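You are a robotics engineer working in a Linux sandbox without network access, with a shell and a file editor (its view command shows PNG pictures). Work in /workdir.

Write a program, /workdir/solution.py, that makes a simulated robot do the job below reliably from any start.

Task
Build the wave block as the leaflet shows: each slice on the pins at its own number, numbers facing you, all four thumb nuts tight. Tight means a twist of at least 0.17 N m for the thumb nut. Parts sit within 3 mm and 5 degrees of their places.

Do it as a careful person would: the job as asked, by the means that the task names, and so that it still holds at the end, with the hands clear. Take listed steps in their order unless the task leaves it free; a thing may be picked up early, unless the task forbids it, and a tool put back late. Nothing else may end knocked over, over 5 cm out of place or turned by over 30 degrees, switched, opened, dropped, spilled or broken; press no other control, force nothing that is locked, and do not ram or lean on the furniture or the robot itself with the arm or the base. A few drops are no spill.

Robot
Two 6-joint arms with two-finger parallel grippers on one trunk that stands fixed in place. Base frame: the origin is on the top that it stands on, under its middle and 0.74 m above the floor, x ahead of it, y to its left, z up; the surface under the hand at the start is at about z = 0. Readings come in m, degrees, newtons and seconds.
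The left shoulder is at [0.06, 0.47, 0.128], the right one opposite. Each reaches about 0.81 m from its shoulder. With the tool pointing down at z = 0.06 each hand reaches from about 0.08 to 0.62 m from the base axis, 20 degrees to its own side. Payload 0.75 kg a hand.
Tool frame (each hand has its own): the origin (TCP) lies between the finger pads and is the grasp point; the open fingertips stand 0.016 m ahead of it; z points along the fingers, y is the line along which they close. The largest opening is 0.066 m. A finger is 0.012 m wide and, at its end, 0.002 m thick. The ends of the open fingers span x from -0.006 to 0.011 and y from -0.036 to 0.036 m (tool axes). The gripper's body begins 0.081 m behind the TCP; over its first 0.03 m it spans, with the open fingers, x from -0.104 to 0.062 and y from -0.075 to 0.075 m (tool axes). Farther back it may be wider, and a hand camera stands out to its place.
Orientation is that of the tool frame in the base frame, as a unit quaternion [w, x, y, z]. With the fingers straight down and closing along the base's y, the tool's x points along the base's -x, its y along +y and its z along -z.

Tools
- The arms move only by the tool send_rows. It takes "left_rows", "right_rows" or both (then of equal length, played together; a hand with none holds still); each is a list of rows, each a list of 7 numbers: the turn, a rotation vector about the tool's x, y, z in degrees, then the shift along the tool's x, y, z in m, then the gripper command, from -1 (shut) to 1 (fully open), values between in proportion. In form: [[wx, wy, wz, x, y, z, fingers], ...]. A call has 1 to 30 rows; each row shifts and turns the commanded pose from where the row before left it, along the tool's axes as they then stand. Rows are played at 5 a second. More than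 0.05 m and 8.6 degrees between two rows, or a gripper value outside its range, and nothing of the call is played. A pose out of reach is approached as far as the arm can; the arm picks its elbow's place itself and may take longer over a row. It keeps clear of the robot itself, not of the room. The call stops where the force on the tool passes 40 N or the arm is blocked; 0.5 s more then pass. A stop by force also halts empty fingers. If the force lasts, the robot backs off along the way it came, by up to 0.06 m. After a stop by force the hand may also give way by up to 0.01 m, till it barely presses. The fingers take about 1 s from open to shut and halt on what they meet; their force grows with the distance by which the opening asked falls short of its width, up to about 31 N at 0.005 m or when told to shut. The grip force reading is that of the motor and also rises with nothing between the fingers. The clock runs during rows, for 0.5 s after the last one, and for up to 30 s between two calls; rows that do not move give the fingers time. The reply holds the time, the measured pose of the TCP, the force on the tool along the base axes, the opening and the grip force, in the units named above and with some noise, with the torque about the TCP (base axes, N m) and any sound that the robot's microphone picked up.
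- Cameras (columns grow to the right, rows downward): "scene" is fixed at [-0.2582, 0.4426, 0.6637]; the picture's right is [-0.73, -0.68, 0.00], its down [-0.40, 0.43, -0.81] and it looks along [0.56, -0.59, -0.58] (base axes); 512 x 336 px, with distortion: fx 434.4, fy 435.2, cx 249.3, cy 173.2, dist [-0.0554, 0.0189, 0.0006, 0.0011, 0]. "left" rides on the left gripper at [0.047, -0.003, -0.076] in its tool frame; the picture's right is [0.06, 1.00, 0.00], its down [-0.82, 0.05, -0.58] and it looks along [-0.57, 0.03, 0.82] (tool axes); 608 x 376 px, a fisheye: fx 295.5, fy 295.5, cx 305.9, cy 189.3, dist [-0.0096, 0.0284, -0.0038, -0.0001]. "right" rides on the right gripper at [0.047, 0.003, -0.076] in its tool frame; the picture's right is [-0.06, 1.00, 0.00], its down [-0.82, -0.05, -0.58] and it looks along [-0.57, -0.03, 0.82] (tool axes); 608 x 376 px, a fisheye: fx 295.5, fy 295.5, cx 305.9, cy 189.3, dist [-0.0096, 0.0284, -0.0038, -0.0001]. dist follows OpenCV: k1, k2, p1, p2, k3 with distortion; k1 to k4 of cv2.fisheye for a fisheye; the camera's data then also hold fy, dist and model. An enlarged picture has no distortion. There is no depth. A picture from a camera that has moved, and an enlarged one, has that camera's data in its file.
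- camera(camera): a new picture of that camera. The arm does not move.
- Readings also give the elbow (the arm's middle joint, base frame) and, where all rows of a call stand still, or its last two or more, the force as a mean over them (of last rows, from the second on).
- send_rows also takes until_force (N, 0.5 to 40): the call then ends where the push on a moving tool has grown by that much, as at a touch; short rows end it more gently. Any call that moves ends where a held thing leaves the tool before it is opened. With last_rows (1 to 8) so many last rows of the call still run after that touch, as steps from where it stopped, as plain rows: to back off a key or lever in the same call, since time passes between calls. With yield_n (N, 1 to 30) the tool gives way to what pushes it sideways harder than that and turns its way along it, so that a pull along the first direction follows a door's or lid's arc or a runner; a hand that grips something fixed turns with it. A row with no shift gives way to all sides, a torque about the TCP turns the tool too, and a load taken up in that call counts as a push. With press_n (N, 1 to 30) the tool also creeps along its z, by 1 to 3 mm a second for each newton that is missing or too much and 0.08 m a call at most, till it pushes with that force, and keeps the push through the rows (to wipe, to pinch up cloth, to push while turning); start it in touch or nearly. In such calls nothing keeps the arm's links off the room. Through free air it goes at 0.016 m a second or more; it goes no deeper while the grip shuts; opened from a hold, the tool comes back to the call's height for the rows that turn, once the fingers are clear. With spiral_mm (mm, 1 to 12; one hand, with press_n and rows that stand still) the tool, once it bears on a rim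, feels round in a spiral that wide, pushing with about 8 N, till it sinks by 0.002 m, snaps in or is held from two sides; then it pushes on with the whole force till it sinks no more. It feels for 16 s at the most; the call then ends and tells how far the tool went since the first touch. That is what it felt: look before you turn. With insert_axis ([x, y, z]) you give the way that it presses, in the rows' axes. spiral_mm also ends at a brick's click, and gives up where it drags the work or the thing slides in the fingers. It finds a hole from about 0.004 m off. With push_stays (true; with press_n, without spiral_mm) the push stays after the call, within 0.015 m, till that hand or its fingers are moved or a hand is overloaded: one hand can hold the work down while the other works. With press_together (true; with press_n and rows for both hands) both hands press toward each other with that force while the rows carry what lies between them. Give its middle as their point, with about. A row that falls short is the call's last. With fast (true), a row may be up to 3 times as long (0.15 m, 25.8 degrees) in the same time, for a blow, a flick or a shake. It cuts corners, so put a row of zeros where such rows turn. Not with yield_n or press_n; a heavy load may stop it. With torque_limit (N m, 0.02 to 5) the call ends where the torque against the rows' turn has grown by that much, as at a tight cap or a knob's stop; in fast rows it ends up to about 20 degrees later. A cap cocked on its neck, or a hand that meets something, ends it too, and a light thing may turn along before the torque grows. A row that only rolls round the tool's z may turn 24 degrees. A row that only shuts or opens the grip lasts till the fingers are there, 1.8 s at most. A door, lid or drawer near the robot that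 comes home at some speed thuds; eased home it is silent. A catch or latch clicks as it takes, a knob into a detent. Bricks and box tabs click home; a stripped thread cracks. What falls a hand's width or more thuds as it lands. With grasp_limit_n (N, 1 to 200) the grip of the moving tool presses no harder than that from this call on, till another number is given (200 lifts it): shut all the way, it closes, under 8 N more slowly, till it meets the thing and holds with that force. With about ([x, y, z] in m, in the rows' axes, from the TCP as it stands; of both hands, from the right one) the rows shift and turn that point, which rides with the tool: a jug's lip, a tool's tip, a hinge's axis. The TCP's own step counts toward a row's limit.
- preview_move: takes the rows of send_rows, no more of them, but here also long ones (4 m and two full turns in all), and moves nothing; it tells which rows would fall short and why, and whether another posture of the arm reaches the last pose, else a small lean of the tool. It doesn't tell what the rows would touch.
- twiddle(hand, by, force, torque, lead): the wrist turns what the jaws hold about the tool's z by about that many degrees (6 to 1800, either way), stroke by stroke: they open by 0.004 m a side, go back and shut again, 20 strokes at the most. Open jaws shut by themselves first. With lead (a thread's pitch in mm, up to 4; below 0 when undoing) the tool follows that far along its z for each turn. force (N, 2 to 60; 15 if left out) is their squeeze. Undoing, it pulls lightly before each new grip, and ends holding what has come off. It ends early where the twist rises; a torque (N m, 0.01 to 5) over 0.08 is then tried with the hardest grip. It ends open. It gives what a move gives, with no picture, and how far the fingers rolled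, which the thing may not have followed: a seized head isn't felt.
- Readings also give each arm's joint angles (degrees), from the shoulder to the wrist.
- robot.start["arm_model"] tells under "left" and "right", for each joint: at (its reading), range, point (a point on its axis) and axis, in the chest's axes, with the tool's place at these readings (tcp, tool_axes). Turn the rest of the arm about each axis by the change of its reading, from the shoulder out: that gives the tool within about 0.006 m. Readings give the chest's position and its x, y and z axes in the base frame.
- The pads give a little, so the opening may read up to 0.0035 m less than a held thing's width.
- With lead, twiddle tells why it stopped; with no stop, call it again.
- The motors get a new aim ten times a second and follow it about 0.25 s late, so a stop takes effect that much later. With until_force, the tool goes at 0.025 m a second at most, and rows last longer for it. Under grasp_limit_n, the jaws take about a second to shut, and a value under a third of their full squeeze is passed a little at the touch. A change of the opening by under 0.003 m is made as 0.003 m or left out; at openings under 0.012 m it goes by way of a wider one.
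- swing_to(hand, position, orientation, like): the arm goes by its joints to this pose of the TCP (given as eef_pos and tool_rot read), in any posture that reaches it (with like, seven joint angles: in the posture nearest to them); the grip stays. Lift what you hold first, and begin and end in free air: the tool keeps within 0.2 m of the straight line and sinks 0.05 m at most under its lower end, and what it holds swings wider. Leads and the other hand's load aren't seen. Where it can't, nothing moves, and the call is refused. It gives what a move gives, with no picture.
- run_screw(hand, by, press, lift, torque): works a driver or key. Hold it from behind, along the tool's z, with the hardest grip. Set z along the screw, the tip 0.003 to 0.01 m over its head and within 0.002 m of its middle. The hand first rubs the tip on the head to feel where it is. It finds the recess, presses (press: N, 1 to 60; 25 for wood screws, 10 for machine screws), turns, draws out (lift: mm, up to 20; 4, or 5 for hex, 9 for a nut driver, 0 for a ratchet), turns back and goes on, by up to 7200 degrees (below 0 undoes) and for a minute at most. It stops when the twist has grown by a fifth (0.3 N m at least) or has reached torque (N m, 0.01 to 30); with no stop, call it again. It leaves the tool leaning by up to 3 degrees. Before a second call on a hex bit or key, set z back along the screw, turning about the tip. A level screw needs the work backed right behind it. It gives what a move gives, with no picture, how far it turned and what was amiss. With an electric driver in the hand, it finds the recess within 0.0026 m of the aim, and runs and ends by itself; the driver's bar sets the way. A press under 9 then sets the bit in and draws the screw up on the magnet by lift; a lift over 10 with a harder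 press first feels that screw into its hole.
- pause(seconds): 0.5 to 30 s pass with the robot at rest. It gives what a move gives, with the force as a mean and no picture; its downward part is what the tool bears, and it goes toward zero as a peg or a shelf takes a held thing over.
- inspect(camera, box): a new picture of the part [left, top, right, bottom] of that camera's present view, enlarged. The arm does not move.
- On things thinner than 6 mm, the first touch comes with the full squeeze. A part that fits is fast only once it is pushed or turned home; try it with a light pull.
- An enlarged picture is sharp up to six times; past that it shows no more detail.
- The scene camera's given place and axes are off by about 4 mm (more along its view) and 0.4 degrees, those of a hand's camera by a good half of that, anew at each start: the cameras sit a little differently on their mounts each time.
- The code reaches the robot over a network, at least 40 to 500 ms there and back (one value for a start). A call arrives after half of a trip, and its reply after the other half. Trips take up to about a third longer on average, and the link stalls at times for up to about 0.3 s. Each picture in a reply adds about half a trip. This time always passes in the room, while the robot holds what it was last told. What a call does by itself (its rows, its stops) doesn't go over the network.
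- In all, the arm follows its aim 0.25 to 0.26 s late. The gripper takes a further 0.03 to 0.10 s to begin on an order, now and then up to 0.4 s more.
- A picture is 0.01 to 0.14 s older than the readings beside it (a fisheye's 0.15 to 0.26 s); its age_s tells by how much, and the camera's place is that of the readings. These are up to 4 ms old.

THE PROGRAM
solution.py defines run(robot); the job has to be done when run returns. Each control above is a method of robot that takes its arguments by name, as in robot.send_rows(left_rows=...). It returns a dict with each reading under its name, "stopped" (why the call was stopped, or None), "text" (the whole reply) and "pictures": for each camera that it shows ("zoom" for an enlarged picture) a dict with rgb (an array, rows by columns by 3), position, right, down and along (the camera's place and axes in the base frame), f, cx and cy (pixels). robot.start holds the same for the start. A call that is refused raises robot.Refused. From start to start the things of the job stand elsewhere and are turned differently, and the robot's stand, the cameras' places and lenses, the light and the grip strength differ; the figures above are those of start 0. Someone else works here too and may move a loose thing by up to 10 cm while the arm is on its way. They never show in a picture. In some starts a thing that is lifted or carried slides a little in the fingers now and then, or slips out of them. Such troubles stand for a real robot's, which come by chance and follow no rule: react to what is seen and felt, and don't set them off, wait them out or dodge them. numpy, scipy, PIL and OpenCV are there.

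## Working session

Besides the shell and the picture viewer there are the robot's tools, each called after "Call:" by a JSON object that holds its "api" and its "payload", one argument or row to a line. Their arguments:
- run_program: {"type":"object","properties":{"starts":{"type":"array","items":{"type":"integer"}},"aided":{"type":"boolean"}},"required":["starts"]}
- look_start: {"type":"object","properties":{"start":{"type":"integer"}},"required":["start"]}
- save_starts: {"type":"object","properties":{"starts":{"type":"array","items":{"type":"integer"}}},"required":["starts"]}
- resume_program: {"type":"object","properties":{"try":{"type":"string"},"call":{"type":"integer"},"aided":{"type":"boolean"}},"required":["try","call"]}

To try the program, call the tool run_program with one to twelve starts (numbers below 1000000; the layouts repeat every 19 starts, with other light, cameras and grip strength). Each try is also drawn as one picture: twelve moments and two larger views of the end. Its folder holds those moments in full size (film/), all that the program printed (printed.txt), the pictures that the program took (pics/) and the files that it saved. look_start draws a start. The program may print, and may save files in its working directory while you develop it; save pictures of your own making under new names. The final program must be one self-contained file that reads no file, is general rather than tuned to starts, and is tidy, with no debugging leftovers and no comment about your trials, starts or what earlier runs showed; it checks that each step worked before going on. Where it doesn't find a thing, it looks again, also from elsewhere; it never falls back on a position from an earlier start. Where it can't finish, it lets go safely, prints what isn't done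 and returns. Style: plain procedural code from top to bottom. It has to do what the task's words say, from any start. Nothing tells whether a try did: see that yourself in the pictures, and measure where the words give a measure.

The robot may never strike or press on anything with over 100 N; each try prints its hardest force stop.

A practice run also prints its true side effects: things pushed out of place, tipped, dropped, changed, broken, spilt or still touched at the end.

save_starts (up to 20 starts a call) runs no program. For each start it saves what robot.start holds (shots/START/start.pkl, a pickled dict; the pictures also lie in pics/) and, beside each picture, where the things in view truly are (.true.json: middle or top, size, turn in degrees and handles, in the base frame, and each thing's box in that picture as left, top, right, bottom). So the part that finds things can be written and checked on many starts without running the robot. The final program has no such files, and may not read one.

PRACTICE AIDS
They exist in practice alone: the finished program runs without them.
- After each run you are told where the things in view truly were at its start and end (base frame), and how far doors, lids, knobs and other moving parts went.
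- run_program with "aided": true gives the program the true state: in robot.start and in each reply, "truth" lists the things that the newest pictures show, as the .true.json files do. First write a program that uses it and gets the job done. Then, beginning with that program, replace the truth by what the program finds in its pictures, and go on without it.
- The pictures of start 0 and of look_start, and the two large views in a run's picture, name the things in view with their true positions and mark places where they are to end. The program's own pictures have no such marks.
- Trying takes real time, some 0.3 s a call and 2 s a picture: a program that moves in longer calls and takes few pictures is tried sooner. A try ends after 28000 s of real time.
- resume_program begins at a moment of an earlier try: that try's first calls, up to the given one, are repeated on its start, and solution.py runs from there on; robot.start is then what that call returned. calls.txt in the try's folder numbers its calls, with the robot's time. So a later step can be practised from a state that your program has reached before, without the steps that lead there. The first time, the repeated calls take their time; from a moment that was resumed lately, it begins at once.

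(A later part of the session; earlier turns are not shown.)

```bash
cd /workdir; cat src/75_handle.py
```

```text
# ---------------------------------------------------------------- taking and setting down

def lookout(job, arm, tool):
    """A clear pose behind a grasp from which the camera sees what the fingers will meet, or None."""
    skin, bodies = hand_skin(job, FULL_GAP), bodies_of(resting(job))
    for back in (0.03, 0.0, 0.06):
        for height in np.arange(max(0.04 - back, 0.0), 0.2, 0.01):
            path = way_up(arm, tool, tool[2, 3] - back * tool[2, 2] + height, back)
            if path and clearances(job, [tool_at(arm, path[-1])], skin, bodies)[0][0] > TRAVEL_ROOM + 0.001:
                return tool_at(arm, path[-1])
    return None


def refit(job, view, part):
    """Fit a loose part anew; returns how well the view bears it out, or None if it shows too little of it."""
    blockers = bodies_of(job["parts"] + job["fixtures"], part)
    guess = slid_to_ends(job, [view], part, at_rest(part), blockers)
    whole = len(visible_edges(dict(view, clear=np.ones_like(view["clear"])), part["shape"], guess, ())[0])
    fit = fit_pose([view], part["shape"], guess, level_spread(guess, 4, 3), blockers, (9, 6, 4, 2.5, 1.5, 1.5))
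    note('  refit', name_of(part), (fit['pose'][:3,3]-at_rest(part)[:3,3])*1000, yaw_of(inverse(guess)@fit['pose']), fit['support'], fit['count'], whole)
    if fit["count"] < max(25, (0.2 if part["kind"] == "bar" else 0.35) * whole):
        return None
    if fit["support"] > SEEN:
        part["pose"] = fit["pose"]
    return fit["support"]


def is_misread(job, view, part):
    """Whether this view shows another number on a slice, or shows it the other way round."""
    scores = number_scores(job, view, part["pose"], bodies_of(resting(job), part))
    note('  number', part['number'], scores[part['number'] - 1, 0], 'best', int(scores.argmax()) // 2 + 1, int(scores.argmax()) % 2, np.sort(scores.ravel())[-2:])
    return scores.max() > max(0.6, scores[part["number"] - 1, 0] + 0.15)


def observe(job, hand, focus):
    """Look at a part and the loose ones around it; returns whether it is there as it was thought to be."""
    view = look(job, hand)
    clear_clutter(job, [view])
    for part in loose_parts(job):
        if part is not focus and apart(part["pose"], focus["pose"])[0] < 0.12:
            support = refit(job, view, part)
            part["doubtful"] |= support is not None and support < 0.6 * GONE
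    support = refit(job, view, focus)
    focus["doubtful"] = support is None or support <= SEEN
    if focus["number"] and not focus["doubtful"] and is_misread(job, view, focus):
        focus["doubtful"] = focus["misread"] = True
    return not focus["doubtful"]


def reach_for(job, part, grasps, slack):
    """Bring the open fingers round a part, looking on the way; returns its pose as each hand sees it, or None."""
    arms, seen = job["arms"], {}
    for hand, grasp in grasps.items():
        arms[hand]["grip"] = grip_for(opening_for(grasp, slack) + 0.02)
        above = lookout(job, arms[hand], part["pose"] @ grasp["pose"])
        if above is None or travel(job, hand, above) or not observe(job, hand, part):
            return None
        seen[hand] = part["pose"]
    for hand, grasp in grasps.items():
        arms[hand]["grip"], part["pose"] = grip_for(opening_for(grasp, slack)), seen[hand]
        if travel(job, hand, raised(seen[hand] @ grasp["pose"], 0.0025), careful=True):
            return None
        support = refit(job, look(job, hand), part)
        part["doubtful"] = support is not None and support < GONE
        if part["doubtful"] or apart(seen[hand] @ grasp["pose"], part["pose"] @ grasp["pose"])[0] > 0.008:
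            return None
        seen[hand] = part["pose"]
    settle(job, {hand: seen[hand] @ grasp["pose"] for hand, grasp in grasps.items()}, 0.0015, 0.7, 3)
    return seen


def is_holding(arm):
    return arm["grasp"]["width"] - 0.006 < arm["gap"] < arm["grasp"]["width"] + 0.002


def pick(job, part, grasps, slack):
    """Take the part with each hand that has a grasp; returns whether all of them hold it."""
    make_way_for(job, next(iter(grasps)))
    seen = reach_for(job, part, grasps, slack)
    if not seen:
        return False
    set_gap(job, grasps, 0.0)
    for hand, grasp in grasps.items():
        slip = step_of(inverse(job["arms"][hand]["pose"]) @ seen[hand] @ grasp["pose"])
        hold = pose_of(slip * [1, 0, 1, 0, 1, 0]) @ inverse(grasp["pose"])
        job["arms"][hand].update(held=part, grasp=grasp, hold=hold)
        note('gripped', name_of(part), hand, job['arms'][hand]['gap']*1000, grasp['width']*1000, slip/spread(1,1))
    if not all(is_holding(job["arms"][hand]) for hand in grasps):
        let_go(job, grasps, slack)
        part["doubtful"] = True
    return not part["doubtful"]


def let_go(job, hands, slack):
    for hand in hands:
        job["arms"][hand]["held"] = None
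        gap = opening_for(job["arms"][hand]["grasp"], slack)
    set_gap(job, hands, gap)


def held_pose(arm):
    return arm["pose"] @ arm["hold"]


def check_hold(job, hand, view):
    """Fit the held part in a view of its hand, as it may have slid between the pads; returns whether it was seen."""
    arm, blockers = job["arms"][hand], bodies_of(resting(job))
    hold = inverse(view["tool"]) @ slid_to_ends(job, [view], arm["held"], view["tool"] @ arm["hold"], blockers)
    pads, closing = carry(inverse(hold), PAD), np.abs(hold[1, :3])
    shape, sigma = shape_about(arm["held"]["shape"], pads), spread(3.0 - 1.5 * closing, 0.7 + 2.3 * closing)
    slides = [(0, 0, 0)] + [(x, z, angle) for z in (0, 0.007) for x in (0, -0.005, 0.005) for angle in (0, -7, 7)][1:]
    best = {"support": 0.0}
    for x, z, angle in slides:
        slid = frame(PAD + [x, 0, z], turn("y", angle)) @ frame(-PAD) @ hold @ frame(pads)
        fit = fit_pose([view], shape, view["tool"] @ slid, sigma, blockers, (10, 8, 6, 4, 2.5, 1.5, 1.5))
        if fit["support"] > best["support"] + 0.04:
            best = fit
        if best["support"] > 0.6:
            break
    note('  hold', *([step_of(inverse(view['tool'] @ arm['hold'] @ frame(pads)) @ best['pose'])/spread(1,1), best['support'], best['count'], (x, z, angle)] if 'pose' in best else ['unseen']))
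    if best["support"] < SEEN:
        return False
    arm["hold"] = inverse(view["tool"]) @ best["pose"] @ frame(-pads)
    arm["held"]["pose"] = held_pose(arm)
    return True


def carry_to(job, hands, goal, careful):
    """Take what one hand or both hold to a pose, over whatever is in the way; returns why not, or None."""
    arms = [job["arms"][hand] for hand in hands]
    if len(arms) == 1:
        return travel(job, arms[0]["hand"], goal @ inverse(arms[0]["hold"]), careful)
    start = blend(held_pose(arms[0]), held_pose(arms[1]), 0.5)
    way = bar_way(job, arms[0]["held"], start, goal, bodies_of(resting(job)))
    paths = {arm["hand"]: [joints_for(arm, pose @ inverse(start) @ arm["pose"], -3.0) for pose in way or ()]
             for arm in arms}
    if not way or any(joints is None for path in paths.values() for joints in path):
        return "no clear way"
    return play(job, paths, still=1)


def lead(job, goals, height, pace=0.006, **options):
    """Take what the hands hold straight to this height over its goal as each hand knows it."""
    return glide(job, {hand: raised(goal, height) @ inverse(job["arms"][hand]["hold"]) for hand, goal in goals.items()},
                 pace, **options)


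def height_over(arm, goal):
    """How high the held part is over its goal, at the place where this hand grips it."""
    return arm["pose"][2, 3] - (goal @ inverse(arm["hold"]))[2, 3]


def put_down(job, hands, spot):
    """Set what the hands hold on the table; returns whether it got there."""
    part, goals = job["arms"][hands[0]]["held"], dict.fromkeys(hands, spot)
    if carry_to(job, hands, raised(spot, 0.018), False):
        return False
    for hand in hands:
        check_hold(job, hand, look(job, hand))
    if lead(job, goals, 0.007, still=1) or lead(job, goals, -0.002, 0.004, free=False):
        return False
    note('put', name_of(part), (part['pose'][:3,3]-spot[:3,3])*1000, job['arms'][hands[0]]['force'])
    let_go(job, hands, PICK_SLACK)
    part["pose"], part["rest"] = lying_like(part["pose"], spot), spot
    return True


def slide(job, hands, spot):
    """Slide what the hands hold over the table to a spot; returns whether it got there."""
    part = job["arms"][hands[0]]["held"]
    stop = lead(job, dict.fromkeys(hands, spot), 0.0, 0.005, free=False)
    let_go(job, hands, TIGHT_SLACK)
    part["pose"] = at_rest(part)
    return not stop


# ---------------------------------------------------------------- seating

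def work_shape(job):
    """The plate with the slices, spacers and bars that sit on it, as one shape."""
    shape = dict(job["shapes"]["plate"])
    for part in job["parts"]:
        if part["place"] is not None and part["kind"] != "nut":
            own, place = part["shape"], part["place"]
            shape["points"] = np.vstack([shape["points"], carry(place, own["points"][::2])])
            shape["tangents"] = np.vstack([shape["tangents"], own["tangents"][::2] @ place[:3, :3].T])
            shape["solids"] = shape["solids"] + [solid_of(carry(place, solid["corners"])) for solid in own["solids"]]
    return shape


def local_plate(job, view):
    """The plate's pose as this view shows it, which takes out the arm's errors at this place."""
    blockers = bodies_of([part for part in job["parts"] if part["place"] is None or part["kind"] == "nut"])
    fit = fit_pose([view], work_shape(job), job["plate"], spread((3, 3, 1.5), 0.3), blockers, (8, 6, 4, 2.5, 1.5, 1.5))
    note('  plate', step_of(inverse(job['plate'])@fit['pose'])/spread(1,1), fit['support'], fit['count'])
    return fit["pose"] if fit["support"] > 0.4 else job["plate"]


def meet_pins(job, hands, place):
    """Sight the held part and its place, and lower it till it bears on its pins or has entered them.

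    Returns the pose at which it will sit as each hand sees it, or None if the hands were stopped.
    """
    goals, entry = {}, ENTRY[job["arms"][hands[0]]["held"]["kind"]]
    for hand in hands:
        view = look(job, hand)
        check_hold(job, hand, view)
        goals[hand] = local_plate(job, view) @ place
    for height in (0.007, 0.003):
        if lead(job, goals, entry + height, still=1):
            return None
        note('  off', *[step_of(inverse(goals[h] @ inverse(job['arms'][h]['hold']) @ frame(PAD)) @ job['arms'][h]['pose'] @ frame(PAD))/spread(1,1) for h in hands])
    stop = lead(job, goals, entry - 0.0055, 0.003, free=False)
    note('  enter', *[(1000 * (height_over(job['arms'][h], goals[h]) - entry), *job['arms'][h]['force']) for h in hands])
    return None if stop else goals


def feel_down(job, hand, force, width):
    """Press down and feel round in a spiral this wide (m) till what the hand holds sinks onto its pins."""
    arm = job["arms"][hand]
    reply = job["robot"].send_rows(**{hand + "_rows": [[0.0] * 6 + [arm["grip"]]] * 3}, press_n=force,
                                   spiral_mm=1000 * width, insert_axis=[float(value) for value in -arm["aim"][2, :3]])
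    note('  spiral', reply['t'], reply['text'][reply['text'].find('tool went'):][:75].replace('\n',' '))
    take_readings(job, reply)
    lose_aim(arm)


def lower_onto(job, hands, place):
    """Lower the held slice, spacer or bar onto its pins or studs; returns whether it is seen to be down."""
    arms, goals = [job["arms"][hand] for hand in hands], meet_pins(job, hands, place)
    if not goals:
        return False
    entered = ENTRY[arms[0]["held"]["kind"]] - 0.0025
    for arm in arms:
        if height_over(arm, goals[arm["hand"]]) > entered:
            feel_down(job, arm["hand"], *((8, 0.004) if len(arms) == 1 else (6, 0.003)))
    if not all(height_over(arm, goals[arm["hand"]]) < entered and is_holding(arm) for arm in arms):
        return False
    below = {arm["hand"]: raised(held_pose(arm), -height_over(arm, goals[arm["hand"]])) for arm in arms}
    lead(job, below, -0.003, 0.005, free=False)
    note('  down', *[(1000 * height_over(job['arms'][h], goals[h]), *job['arms'][h]['force']) for h in hands])
    for hand in hands:
        check_hold(job, hand, look(job, hand))
    return all(height_over(arm, goals[arm["hand"]]) < 0.005 and is_holding(arm) for arm in arms)


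def lift_off(job, hands, place):
    """Raise the held part straight off its pins for another go; returns whether the hands still have it."""
    arms = [job["arms"][hand] for hand in hands]
    if not all(is_holding(arm) for arm in arms):
        return False
    height = (job["plate"] @ place)[2, 3] + ENTRY[arms[0]["held"]["kind"]] + 0.012
    stop = lead(job, {arm["hand"]: raised(held_pose(arm), -held_pose(arm)[2, 3]) for arm in arms}, height, still=1)
    return not stop and all(is_holding(arm) and held_pose(arm)[2, 3] > height - 0.007 for arm in arms)


def is_seated(job, view, part, place, slack=0.0035):
    """Whether the view shows the part on its place; a view from above tells its height only within slack (m)."""
    goal = local_plate(job, view) @ place
    fit = fit_pose([view], part["shape"], goal, spread(2, 2), bodies_of(job["parts"] + job["fixtures"], part))
    note('  seated', name_of(part), step_of(inverse(goal) @ fit['pose'])/spread(1,1), fit['support'], fit['count'])
    shift = fit["pose"][:3, 3] - goal[:3, 3]
    return (fit["count"] >= 20 and fit["support"] > 0.4 and np.linalg.norm(shift[:2]) < 0.003
            and abs(shift[2]) < slack and apart(goal, fit["pose"])[1] < 4)


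def seat(job, hands, place):
    """Put the held slice, spacer or bar on its place in the plate's frame; returns whether it sits there."""
    part = job["arms"][hands[0]]["held"]
    if carry_to(job, hands, over_seat(job, part, job["plate"] @ place), True):
        return False
    for _ in range(4):
        if lower_onto(job, hands, place):
            break
        if not lift_off(job, hands, place):
            return False
    else:
        return False
    let_go(job, hands, SEAT_SLACK)
    part["pose"], part["place"] = job["plate"] @ place, place
    for hand in hands:
        rise(job, hand, 0.06)
    if not all(is_seated(job, look(job, hand), part, place) for hand in hands):
        part["place"] = None
    return part["place"] is not None
```

```bash
cd /workdir; cat src/40_arm.py src/45_room.py
```

```text
# ---------------------------------------------------------------- the arms

def pointing(yaw, lean=0.0, side=0.0):
    """Tool axes: straight down with the camera looking along yaw, then leant back and to the side."""
    return turn("z", yaw) @ turn("y", lean) @ turn("x", side) @ DOWN


def arm_points(arm, joints):
    """Elbow, wrist and the tool's pose for these joint angles."""
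    rotation = turn("z", joints[0]) @ turn("y", joints[1])
    elbow = arm["shoulder"] + rotation @ UPPER_ARM
    rotation = rotation @ turn("y", joints[2])
    wrist = elbow + rotation[:, 2] * FOREARM
    rotation = rotation @ turn("z", joints[3]) @ turn("y", joints[4]) @ turn("z", joints[5])
    return elbow, wrist, frame(wrist + rotation[:, 2] * WRIST_TO_TCP, rotation)


def solve_joints(arm, pose):
    """Joint angles with the elbow up that put the tool there, or as near as the arm's length lets it."""
    x, y, z = pose[:3, 3] - pose[:3, 2] * WRIST_TO_TCP - arm["shoulder"]
    upper, crook = math.hypot(UPPER_ARM[0], UPPER_ARM[2]), math.atan2(UPPER_ARM[0], UPPER_ARM[2])
    span = min(max(math.sqrt(x * x + y * y + z * z), 0.02), upper + FOREARM - 1e-6)
    swing = math.degrees(math.atan2(y, x))
    rise = math.acos((upper ** 2 + span ** 2 - FOREARM ** 2) / (2 * upper * span))
    shoulder = math.degrees(math.atan2(math.hypot(x, y), z) - rise - crook)
    elbow = math.degrees(math.acos((span ** 2 - upper ** 2 - FOREARM ** 2) / (2 * upper * FOREARM)) + crook)
    rest = (turn("z", swing) @ turn("y", shoulder + elbow)).T @ pose[:3, :3]
    wrist = math.atan2(rest[1, 2], rest[0, 2]), math.acos(min(1.0, rest[2, 2])), math.atan2(rest[2, 1], -rest[2, 0])
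    return np.array([swing, shoulder, elbow, *np.degrees(wrist)])


def tool_at(arm, joints):
    """Where the fingers truly are at these joint readings."""
    return arm_points(arm, joints + arm["offsets"])[2] @ arm["tweak"]


def joints_for(arm, pose, margin=0.0):
    """The joint readings at which the fingers truly are at this pose, or None out of reach."""
    true = solve_joints(arm, pose @ inverse(arm["tweak"]))
    joints = true - arm["offsets"]
    within = np.all(joints > JOINT_LOW + margin) and np.all(joints < JOINT_HIGH - margin)
    return joints if within and true[2] > STRAIGHT_ELBOW else None


def take_readings(job, reply):
    for hand, arm in job["arms"].items():
        w, x, y, z = reply[hand + "_tool_rot"]
        arm["read"] = frame(reply[hand + "_eef_pos"], Rotation.from_quat([x, y, z, w]).as_matrix())
        arm["joints"] = solve_joints(arm, arm["read"])
        arm["pose"] = tool_at(arm, arm["joints"])
        arm["gap"] = reply[hand + "_finger_gap"]
        arm["torque"] = np.array(reply[hand + "_torque"])
        if arm["held"]:
            arm["held"]["pose"] = arm["pose"] @ arm["hold"]


def new_arm(start, hand):
    chest = frame(start["chest position"], np.array(start["chest axes"]).T)
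    return {"hand": hand, "shoulder": carry(chest, start["arm_model"][hand]["point"][1]),
            "offsets": np.zeros(6), "tweak": np.eye(4), "mount": np.eye(4), "bias": np.zeros(6),
            "heading": np.zeros(6), "aim known": True, "grip": 1.0, "held": None, "hold": None, "grasp": None,
            "sightings": [], "failures": []}


def aim_for(arm, joints):
    """The aim that brings the joints here: it leads them against their weight and the friction they meet."""
    elbow, wrist, tool = arm_points(arm, joints)
    upper, fore, hand = np.diff([arm["shoulder"], elbow, wrist, tool[:3, 3]], axis=0) @ turn("z", joints[0])[:, 0]
    levers = np.array([0, upper + 0.7 * fore + 0.15 * hand, fore + 0.2 * hand, 0, 0, 0])
    lead = arm["heading"] * (JOINT_FRICTION + FRICTION_PER_LEVER * np.abs(levers)) - SAG_PER_LEVER * levers
    return arm_points(arm, joints + lead + arm["bias"])[2]


def rows_between(start, end, grip, count):
    step = step_of(inverse(start) @ end) / count
    return [[*map(float, np.degrees(step[3:])), *map(float, rotation_of(step[3:] * index).T @ step[:3]), float(grip)]
            for index in range(count)]


def aims_along(arm, path):
    aims = []
    for before, joints in zip([arm["joints"]] + path, path):
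        arm["heading"] = np.clip((joints - before) / 0.1, -1, 1)
        aims.append(aim_for(arm, joints))
    return aims


def take_reply(job, reply, hands):
    """Keep a move's readings; returns why it stopped, or None."""
    take_readings(job, reply)
    for hand in hands:
        if reply["stopped"]:
            lose_aim(job["arms"][hand])
        elif hand + " hand out of reach" in reply["text"]:
            note('short', reply['text'][reply['text'].find(hand + " hand out of reach"):][:200].replace('\n',' '))
            job["arms"][hand]["aim known"] = False
    return reply["stopped"]


def play(job, paths, still=0, free=True, **options):
    """Lead each hand that has a path through its joint angles; returns why it stopped, or None."""
    arms = [job["arms"][hand] for hand in paths]
    rows = {arm["hand"]: [] for arm in arms}
    for aims in zip(*(aims_along(arm, paths[arm["hand"]]) for arm in arms)):
        sizes = [apart(arm["aim"], aim) for arm, aim in zip(arms, aims)]
        count = max(int(max(shift / ROW_SHIFT, angle / ROW_TURN)) + 1 for shift, angle in sizes)
        for arm, aim in zip(arms, aims):
            rows[arm["hand"]] += rows_between(arm["aim"], aim, arm["grip"], count)
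            arm["aim"] = aim
    for arm in arms:
        rows[arm["hand"]] += [[0.0] * 6 + [float(arm["grip"])]] * still
    for first in range(0, len(rows[arms[0]["hand"]]), ROWS_PER_CALL):
        batch = {hand + "_rows": part[first:first + ROWS_PER_CALL] for hand, part in rows.items()}
        stop = take_reply(job, job["robot"].send_rows(**batch, **options), paths)
        if stop:
            return stop
    for arm in arms if free else ():
        miss = paths[arm["hand"]][-1] - arm["joints"]
        if arm["aim known"] and np.abs(miss).max() < 3.0:
            arm["bias"] = np.clip(arm["bias"] + 0.5 * np.clip(miss, -1.0, 1.0), -3.0, 3.0)
        else:
            arm.update({"aim": aim_for(arm, arm["joints"]), "aim known": True})
    return None


def lose_aim(arm):
    """After a stop or a call that has led the hand by itself, its aim is only roughly known till its next free move."""
    arm.update({"heading": np.zeros(6), "aim known": False})
    arm["aim"] = aim_for(arm, arm["joints"])


def joint_line(arm, start, end, shift=0.04, angle=7.0):
    """Evenly spaced joint angles after start and up to end, about one row apart."""
    poses = [arm_points(arm, start + (end - start) * share)[2] for share in np.linspace(0, 1, 7)]
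    sizes = np.array([apart(first, second) for first, second in zip(poses, poses[1:])])
    count = int(6 * (sizes / [shift, angle]).max()) + 1
    return [start + (end - start) * (index + 1) / count for index in range(count)]


def blend(start, end, share):
    step = step_of(inverse(start) @ end)
    return start @ pose_of(step * share)


def straight_line(arm, end, count):
    """Joint angles along a straight way of the tool to this pose, or None if the arm can't follow it."""
    path = [joints_for(arm, blend(arm["pose"], end, (index + 1) / count), -3.0) for index in range(count)]
    if any(joints is None for joints in path) or np.abs(np.diff([arm["joints"]] + path, axis=0)).max() > 60:
        return None
    return path


def glide(job, goals, pace=0.012, **options):
    """Move the hands straight to their goals, by about pace (m) a row; returns why they stopped, or None."""
    arms = [job["arms"][hand] for hand in goals]
    sizes = [apart(arm["pose"], goals[arm["hand"]]) for arm in arms]
    count = max(int(max(shift / pace, angle / 5.0)) + 1 for shift, angle in sizes)
    paths = {arm["hand"]: straight_line(arm, goals[arm["hand"]], count) for arm in arms}
    if any(path is None for path in paths.values()):
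        return "out of reach"
    return play(job, paths, **options)


def settle(job, goals, shift=0.0006, angle=0.4, tries=4):
    """Nudge the hands till the readings put them at their goals; returns whether they are."""
    for attempt in range(tries + 1):
        sizes = [apart(job["arms"][hand]["pose"], goal) for hand, goal in goals.items()]
        note('   settle', attempt, *[(job["arms"][hand]["pose"][:3,3]-goal[:3,3])*1000 for hand, goal in goals.items()], sizes[0][1])
        if all(size[0] < shift and size[1] < angle for size in sizes):
            return True
        if attempt == tries or glide(job, goals, still=1):
            return False


def grip_for(gap):
    return float(np.clip(2 * gap / FULL_GAP - 1, -1, 1))


def set_gap(job, hands, gap):
    """Open or shut the fingers where they are; a gap of 0 grips with the whole force."""
    for hand in hands:
        job["arms"][hand]["grip"] = grip_for(gap)
    take_reply(job, job["robot"].send_rows(**{hand + "_rows": [[0.0] * 6 + [grip_for(gap)]] for hand in hands}), hands)


def roll(job, hand, degrees, gap, pace, x=0.0, **options):
    """Set the fingers, then roll the tool by pace degrees a row about its z, or about a line this far along its x.

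    Returns why it stopped, or None.
    """
    arm = job["arms"][hand]
    arm["grip"], count = grip_for(gap), int(abs(degrees) / pace - 1e-6) + 1
    step = upright(x, 0, 0, degrees / count) @ frame((-x, 0, 0))
    arm["aim"] = arm["aim"] @ np.linalg.matrix_power(step, count)
    row = [0.0, 0.0, float(degrees / count), *map(float, step[:3, 3]), arm["grip"]]
    rows = [[0.0] * 6 + [arm["grip"]]] + [row] * count
    return take_reply(job, job["robot"].send_rows(**{hand + "_rows": rows}, **options), [hand])


# ---------------------------------------------------------------- keeping clear of things

def skin_of(solids, spacing):
    """Points about spacing apart on the solids' surfaces, their corners and edges included."""
    corners, edges, faces = [solid["corners"] for solid in solids], [], []
    for body in corners:
        for a, b, c in body[ConvexHull(body).simplices]:
            count = int(2 * np.linalg.norm([b - a, c - a, c - b], axis=1).max() / spacing) + 1
            u, v = np.array([(u, v) for u in range(count + 1) for v in range(count + 1 - u)]).T
            points = a + (u[:, None] * (b - a) + v[:, None] * (c - a)) / count
            edges.append(points[(u == 0) | (v == 0) | (u + v == count)])
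            faces.append(points)
    points = np.vstack(corners + edges + faces)
    return np.vstack(corners + [points[np.unique(np.round(points / spacing), axis=0, return_index=True)[1]]])


def hand_skin(job, gap):
    fingers = job["finger skin"] + [0, gap / 2, 0]
    return np.vstack([fingers, fingers * [1, -1, 1], job["palm skin"]])


def load_skin(job, arm):
    """The hand with what it holds, in the tool's frame."""
    skin = hand_skin(job, arm["gap"] if arm["held"] else max(arm["gap"], (arm["grip"] + 1) * FULL_GAP / 2))
    return np.vstack([skin, carry(arm["hold"], arm["held"]["shape"]["skin"])]) if arm["held"] else skin


def room_bodies(arms):
    """The wall behind the table with the trunk, and the room that the robot keeps round its arms' bases."""
    posts = [((0, 0), TRUNK_PROFILE)]
    posts += [(arm["shoulder"][:2], profile) for arm in arms.values() for profile in BASE_PROFILES]
    solids = [solid_of(np.vstack([circle(x, y, z, radius, 16) for radius, z in profile])) for (x, y), profile in posts]
    return [([box(WORK_AREA[1], 1.5, -1, 1, 0, 1), solids[0]], np.eye(4)), (solids[1:], np.eye(4))]


def arm_bodies(arm):
    """An arm's hand and forearm."""
    links = arm_points(arm, arm["joints"] + arm["offsets"])[:2]
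    forearm = solid_of(np.vstack([point + box(*[-0.03, 0.03] * 3)["corners"] for point in links]))
    return [([box(*limits) for limits in HAND_BOXES] + finger_solids(arm["gap"]), arm["pose"]), ([forearm], np.eye(4))]


def resting(job):
    """All things that aren't in a hand."""
    held = [arm["held"] for arm in job["arms"].values()]
    return [part for part in job["parts"] + job["fixtures"] if not any(part is one for one in held)]


def loose_parts(job, kind=None):
    return [part for part in resting(job) if part["kind"] in ([kind] if kind else KIT) and part["place"] is None]


def placed_parts(job, kind):
    return [part for part in job["parts"] if part["kind"] == kind and part["place"] is not None]


def bodies_of(parts, but=None):
    return [(part["shape"]["solids"], part["pose"]) for part in parts if part is not but]


def distances(points, bodies, enough=0.02):
    """How far each point is at least from the bodies, up to enough; below 0 inside them."""
    layout, points = points.shape[:-1], points.reshape(-1, 3)
    room = np.full(len(points), enough)
    low, high = points.min(0) - enough, points.max(0) + enough
    for solids, pose in bodies:
        for solid in solids:
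            corners = carry(pose, solid["corners"])
            first, last = corners.min(0), corners.max(0)
            if np.any(first > high) or np.any(last < low):
                continue
            near = np.nonzero(points[:, 2] < last[2] + enough)[0]
            for axis in (0, 1):
                along = points[near, axis]
                near = near[(along > first[axis] - enough) & (along < last[axis] + enough)]
            beyond = carry(inverse(pose), points[near]) @ solid["planes"][:, :3].T + solid["planes"][:, 3]
            room[near] = np.minimum(room[near], beyond.max(1))
    return room.reshape(layout)


def carried(poses, skin):
    poses = np.array(poses)
    return skin @ poses[:, :3, :3].transpose(0, 2, 1) + poses[:, None, :3, 3]


def clearances(job, poses, skin, bodies):
    """The room that is left around the skin at each pose, and the height of its lowest point."""
    points = carried(poses, skin)
    clutter = sample(job["clutter"], (points[..., 1::-1] - (WORK_AREA[2], WORK_AREA[0])) / CLUTTER_CELL, True)
    room = np.minimum(distances(points, bodies + job["room"]), np.where(clutter > 0, points[..., 2] - clutter, 1.0))
    return room.min(1), points[..., 2].min(1)


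def way_up(arm, pose, height, back=0.0):
    """Joint angles that draw the tool back and take it up to a height, inward where the reach ends; or None."""
    inward = unit((arm["shoulder"] - pose[:3, 3]) * [1, 1, 0])
    path = [arm["joints"] if np.array_equal(pose, arm["pose"]) else joints_for(arm, pose, -5.0)]
    for _ in range(round(back / 0.01)):
        pose = pose @ frame((0, 0, -0.01))
        path.append(joints_for(arm, pose, -2.0))
    while path[-1] is not None and pose[2, 3] < height - 1e-6:
        pose = raised(pose, min(0.008 + 0.006 * len(path), 0.03, height - pose[2, 3]))
        for _ in range(10):
            joints = joints_for(arm, pose, -2.0)
            if joints is not None:
                break
            pose = frame(0.005 * inward) @ pose
        path.append(joints)
    return None if any(joints is None for joints in path) else path


def path_room(job, arm, path, skin, bodies):
    """Clearance and lowest height at the joint angles of a path and half way between them."""
    steps = path + [(first + second) / 2 for first, second in zip(path, path[1:])]
    return clearances(job, [tool_at(arm, joints) for joints in steps], skin, bodies)


def home_of(arm):
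    return frame(arm["shoulder"] * [1, 1, 0] + HOME, DOWN)


def is_clear_leg(job, arm, leg, skin, bodies):
    """Whether a way out of a tight place keeps off things, or at least gets hardly nearer to them than it starts."""
    room = path_room(job, arm, leg, skin, bodies)[0]
    return room.min() > min(room[0], 0.004) - 0.0025


def way_out(job, arm, pose, height, backs, need, skin, bodies):
    """A clear way from a pose up to a height at which the hand has the room that it needs, or None."""
    for back in backs:
        leg = way_up(arm, pose, height, back)
        if (leg and clearances(job, [tool_at(arm, leg[-1])], skin, bodies)[0][0] >= need
                and is_clear_leg(job, arm, leg, skin, bodies)):
            return leg
    return None


def obstacles_for(job, arm):
    return bodies_of(resting(job)) + arm_bodies(job["arms"][HANDS[arm["hand"] == HANDS[0]]])


def sunk_route(job, arm, up, across, down, skin, bodies):
    """A route lowered as far as the things under it allow, so that a small part doesn't fall far if it slips."""
    tops = [carry(part["pose"], part["shape"]["skin"])[:, 2].max() for part in loose_parts(job)]
    floor, depths = max(tops + [NUT_HEIGHT]) + TRAVEL_ROOM, np.arange(0, 0.16, 0.01)
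    poses, heights = [tool_at(arm, joints) for joints in across], []
    for pose in poses:
        room, low = clearances(job, [raised(pose, -depth) for depth in depths], skin, bodies)
        heights.append(pose[2, 3] - depths[np.cumprod((room[1:] > TRAVEL_ROOM + 0.003) & (low[1:] > floor)).sum()])
    steps = np.arange(len(poses))
    heights = np.max(heights - 0.025 * np.maximum(np.abs(steps - steps[:, None]) - 1, 0), axis=1)
    sunk = [joints_for(arm, raised(pose, min(height - pose[2, 3], 0)), -2.0) for pose, height in zip(poses, heights)]
    if any(joints is None for joints in sunk) or path_room(job, arm, sunk, skin, bodies)[0].min() < TRAVEL_ROOM - 0.003:
        return up, across, down
    legs = []
    for leg, top in ((up, sunk[0]), (down, sunk[-1])):
        lower = [joints for joints in leg[1:] if tool_at(arm, joints)[2, 3] < tool_at(arm, top)[2, 3] - 0.004]
        legs.append(leg[:1] + lower + [top])
    if all(is_clear_leg(job, arm, leg, skin, bodies) for leg in legs):
        return legs[0], sunk, legs[1]
    return up, across, down


def find_route(job, arm, goal):
    """A clear way to the goal in three legs of joint angles: up, across and down; or None."""
    skin, bodies = load_skin(job, arm), obstacles_for(job, arm)
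    ends, home = [arm["pose"], goal], joints_for(arm, home_of(arm))
    safe = TRAVEL_HEIGHT if np.linalg.norm((goal - arm["pose"])[:2, 3]) > 0.06 else TRAVEL_ROOM
    choices = [(safe, [0.0], [], TRAVEL_ROOM)]
    for need in (TRAVEL_ROOM, TRAVEL_ROOM / 2):
        choices += [(safe, BACKS, [], need), (safe, BACKS, [home], need), (TRAVEL_ROOM, BACKS, [], need)]
    for floor, backs, detour, need in choices:
        lowest = [max(end[2, 3], end[2, 3] + floor + 0.001 - carry(end, skin)[:, 2].min()) for end in ends]
        for height in np.arange(min(lowest), 0.37, 0.02):
            up, down = (way_out(job, arm, end, height, backs, need, skin, bodies) for end in ends)
            if up is None or down is None:
                continue
            across = [up[-1]]
            for joints in detour + [down[-1]]:
                across += joint_line(arm, across[-1], joints)
            room, low = path_room(job, arm, across, skin, bodies)
            if room.min() >= need and low.min() >= floor:
                if arm["held"] and arm["held"]["kind"] in ("nut", "spacer"):
                    up, across, down = sunk_route(job, arm, up, across, down, skin, bodies)
                return up[1:], across[1:], down[-2::-1]
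    return None


def back_off(job, arm):
    """Take a hand that has no way straight up to the roomiest place nearby; returns whether it has moved."""
    skin, bodies = load_skin(job, arm), obstacles_for(job, arm)
    if way_out(job, arm, arm["pose"], max(arm["pose"][2, 3], 0.2), BACKS, TRAVEL_ROOM / 2, skin, bodies):
        return False
    ends = [frame((x, y, z)) @ arm["pose"] for z in (0.07, 0.02) for x in (0, -0.06, 0.06) for y in (0, -0.06, 0.06)]
    for index in np.argsort(-clearances(job, ends, skin, bodies)[0], kind="stable"):
        path = straight_line(arm, ends[index], 6)
        if path and is_clear_leg(job, arm, [arm["joints"]] + path, skin, bodies):
            note('backing off', arm['hand'], (ends[index] - arm['pose'])[:3, 3])
            return not play(job, {arm["hand"]: path}, still=1)
    return False


def travel(job, hand, goal, careful=False):
    """Take the hand to a pose over whatever is in the way; returns why it didn't get there, or None."""
    arm = job["arms"][hand]
    route = find_route(job, arm, goal)
    if route is None and back_off(job, arm):
        route = find_route(job, arm, goal)
    if route is None:
        note('no route', hand, arm['pose'][:3,3], goal[:3,3])
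        return "no clear way"
    up, across, down = route
    path = up + up[-1:] + across
    if careful and down:
        stop = play(job, {hand: path}, still=1)
        if stop or not settle(job, {hand: tool_at(arm, path[-1])}, 0.002, 1.0) and is_astray(arm, path[-1]):
            return stop or "fell short"
        path = down
    elif down:
        path += across[-1:] + down
    stop = play(job, {hand: path}, still=1)
    if not stop and is_astray(arm, path[-1]) and apart(arm["pose"], goal)[0] < 0.03:
        stop = glide(job, {hand: goal}, still=1)
    return stop or ("fell short" if is_astray(arm, path[-1]) else None)


def is_astray(arm, joints):
    shift, angle = apart(arm["pose"], tool_at(arm, joints))
    return shift > 0.02 or angle > 6


def rise(job, hand, by):
    """Lift the hand straight up; returns why it stopped, or None."""
    arm = job["arms"][hand]
    path = way_up(arm, arm["pose"], arm["pose"][2, 3] + by)
    return play(job, {hand: path[1:]}, still=2) if path else "out of reach"


def make_way_for(job, hand):
    """Send the other hand home, out of this one's way."""
    for arm in job["arms"].values():
        if arm["hand"] != hand and apart(arm["pose"], home_of(arm))[0] > 0.05:
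            travel(job, arm["hand"], home_of(arm))
```

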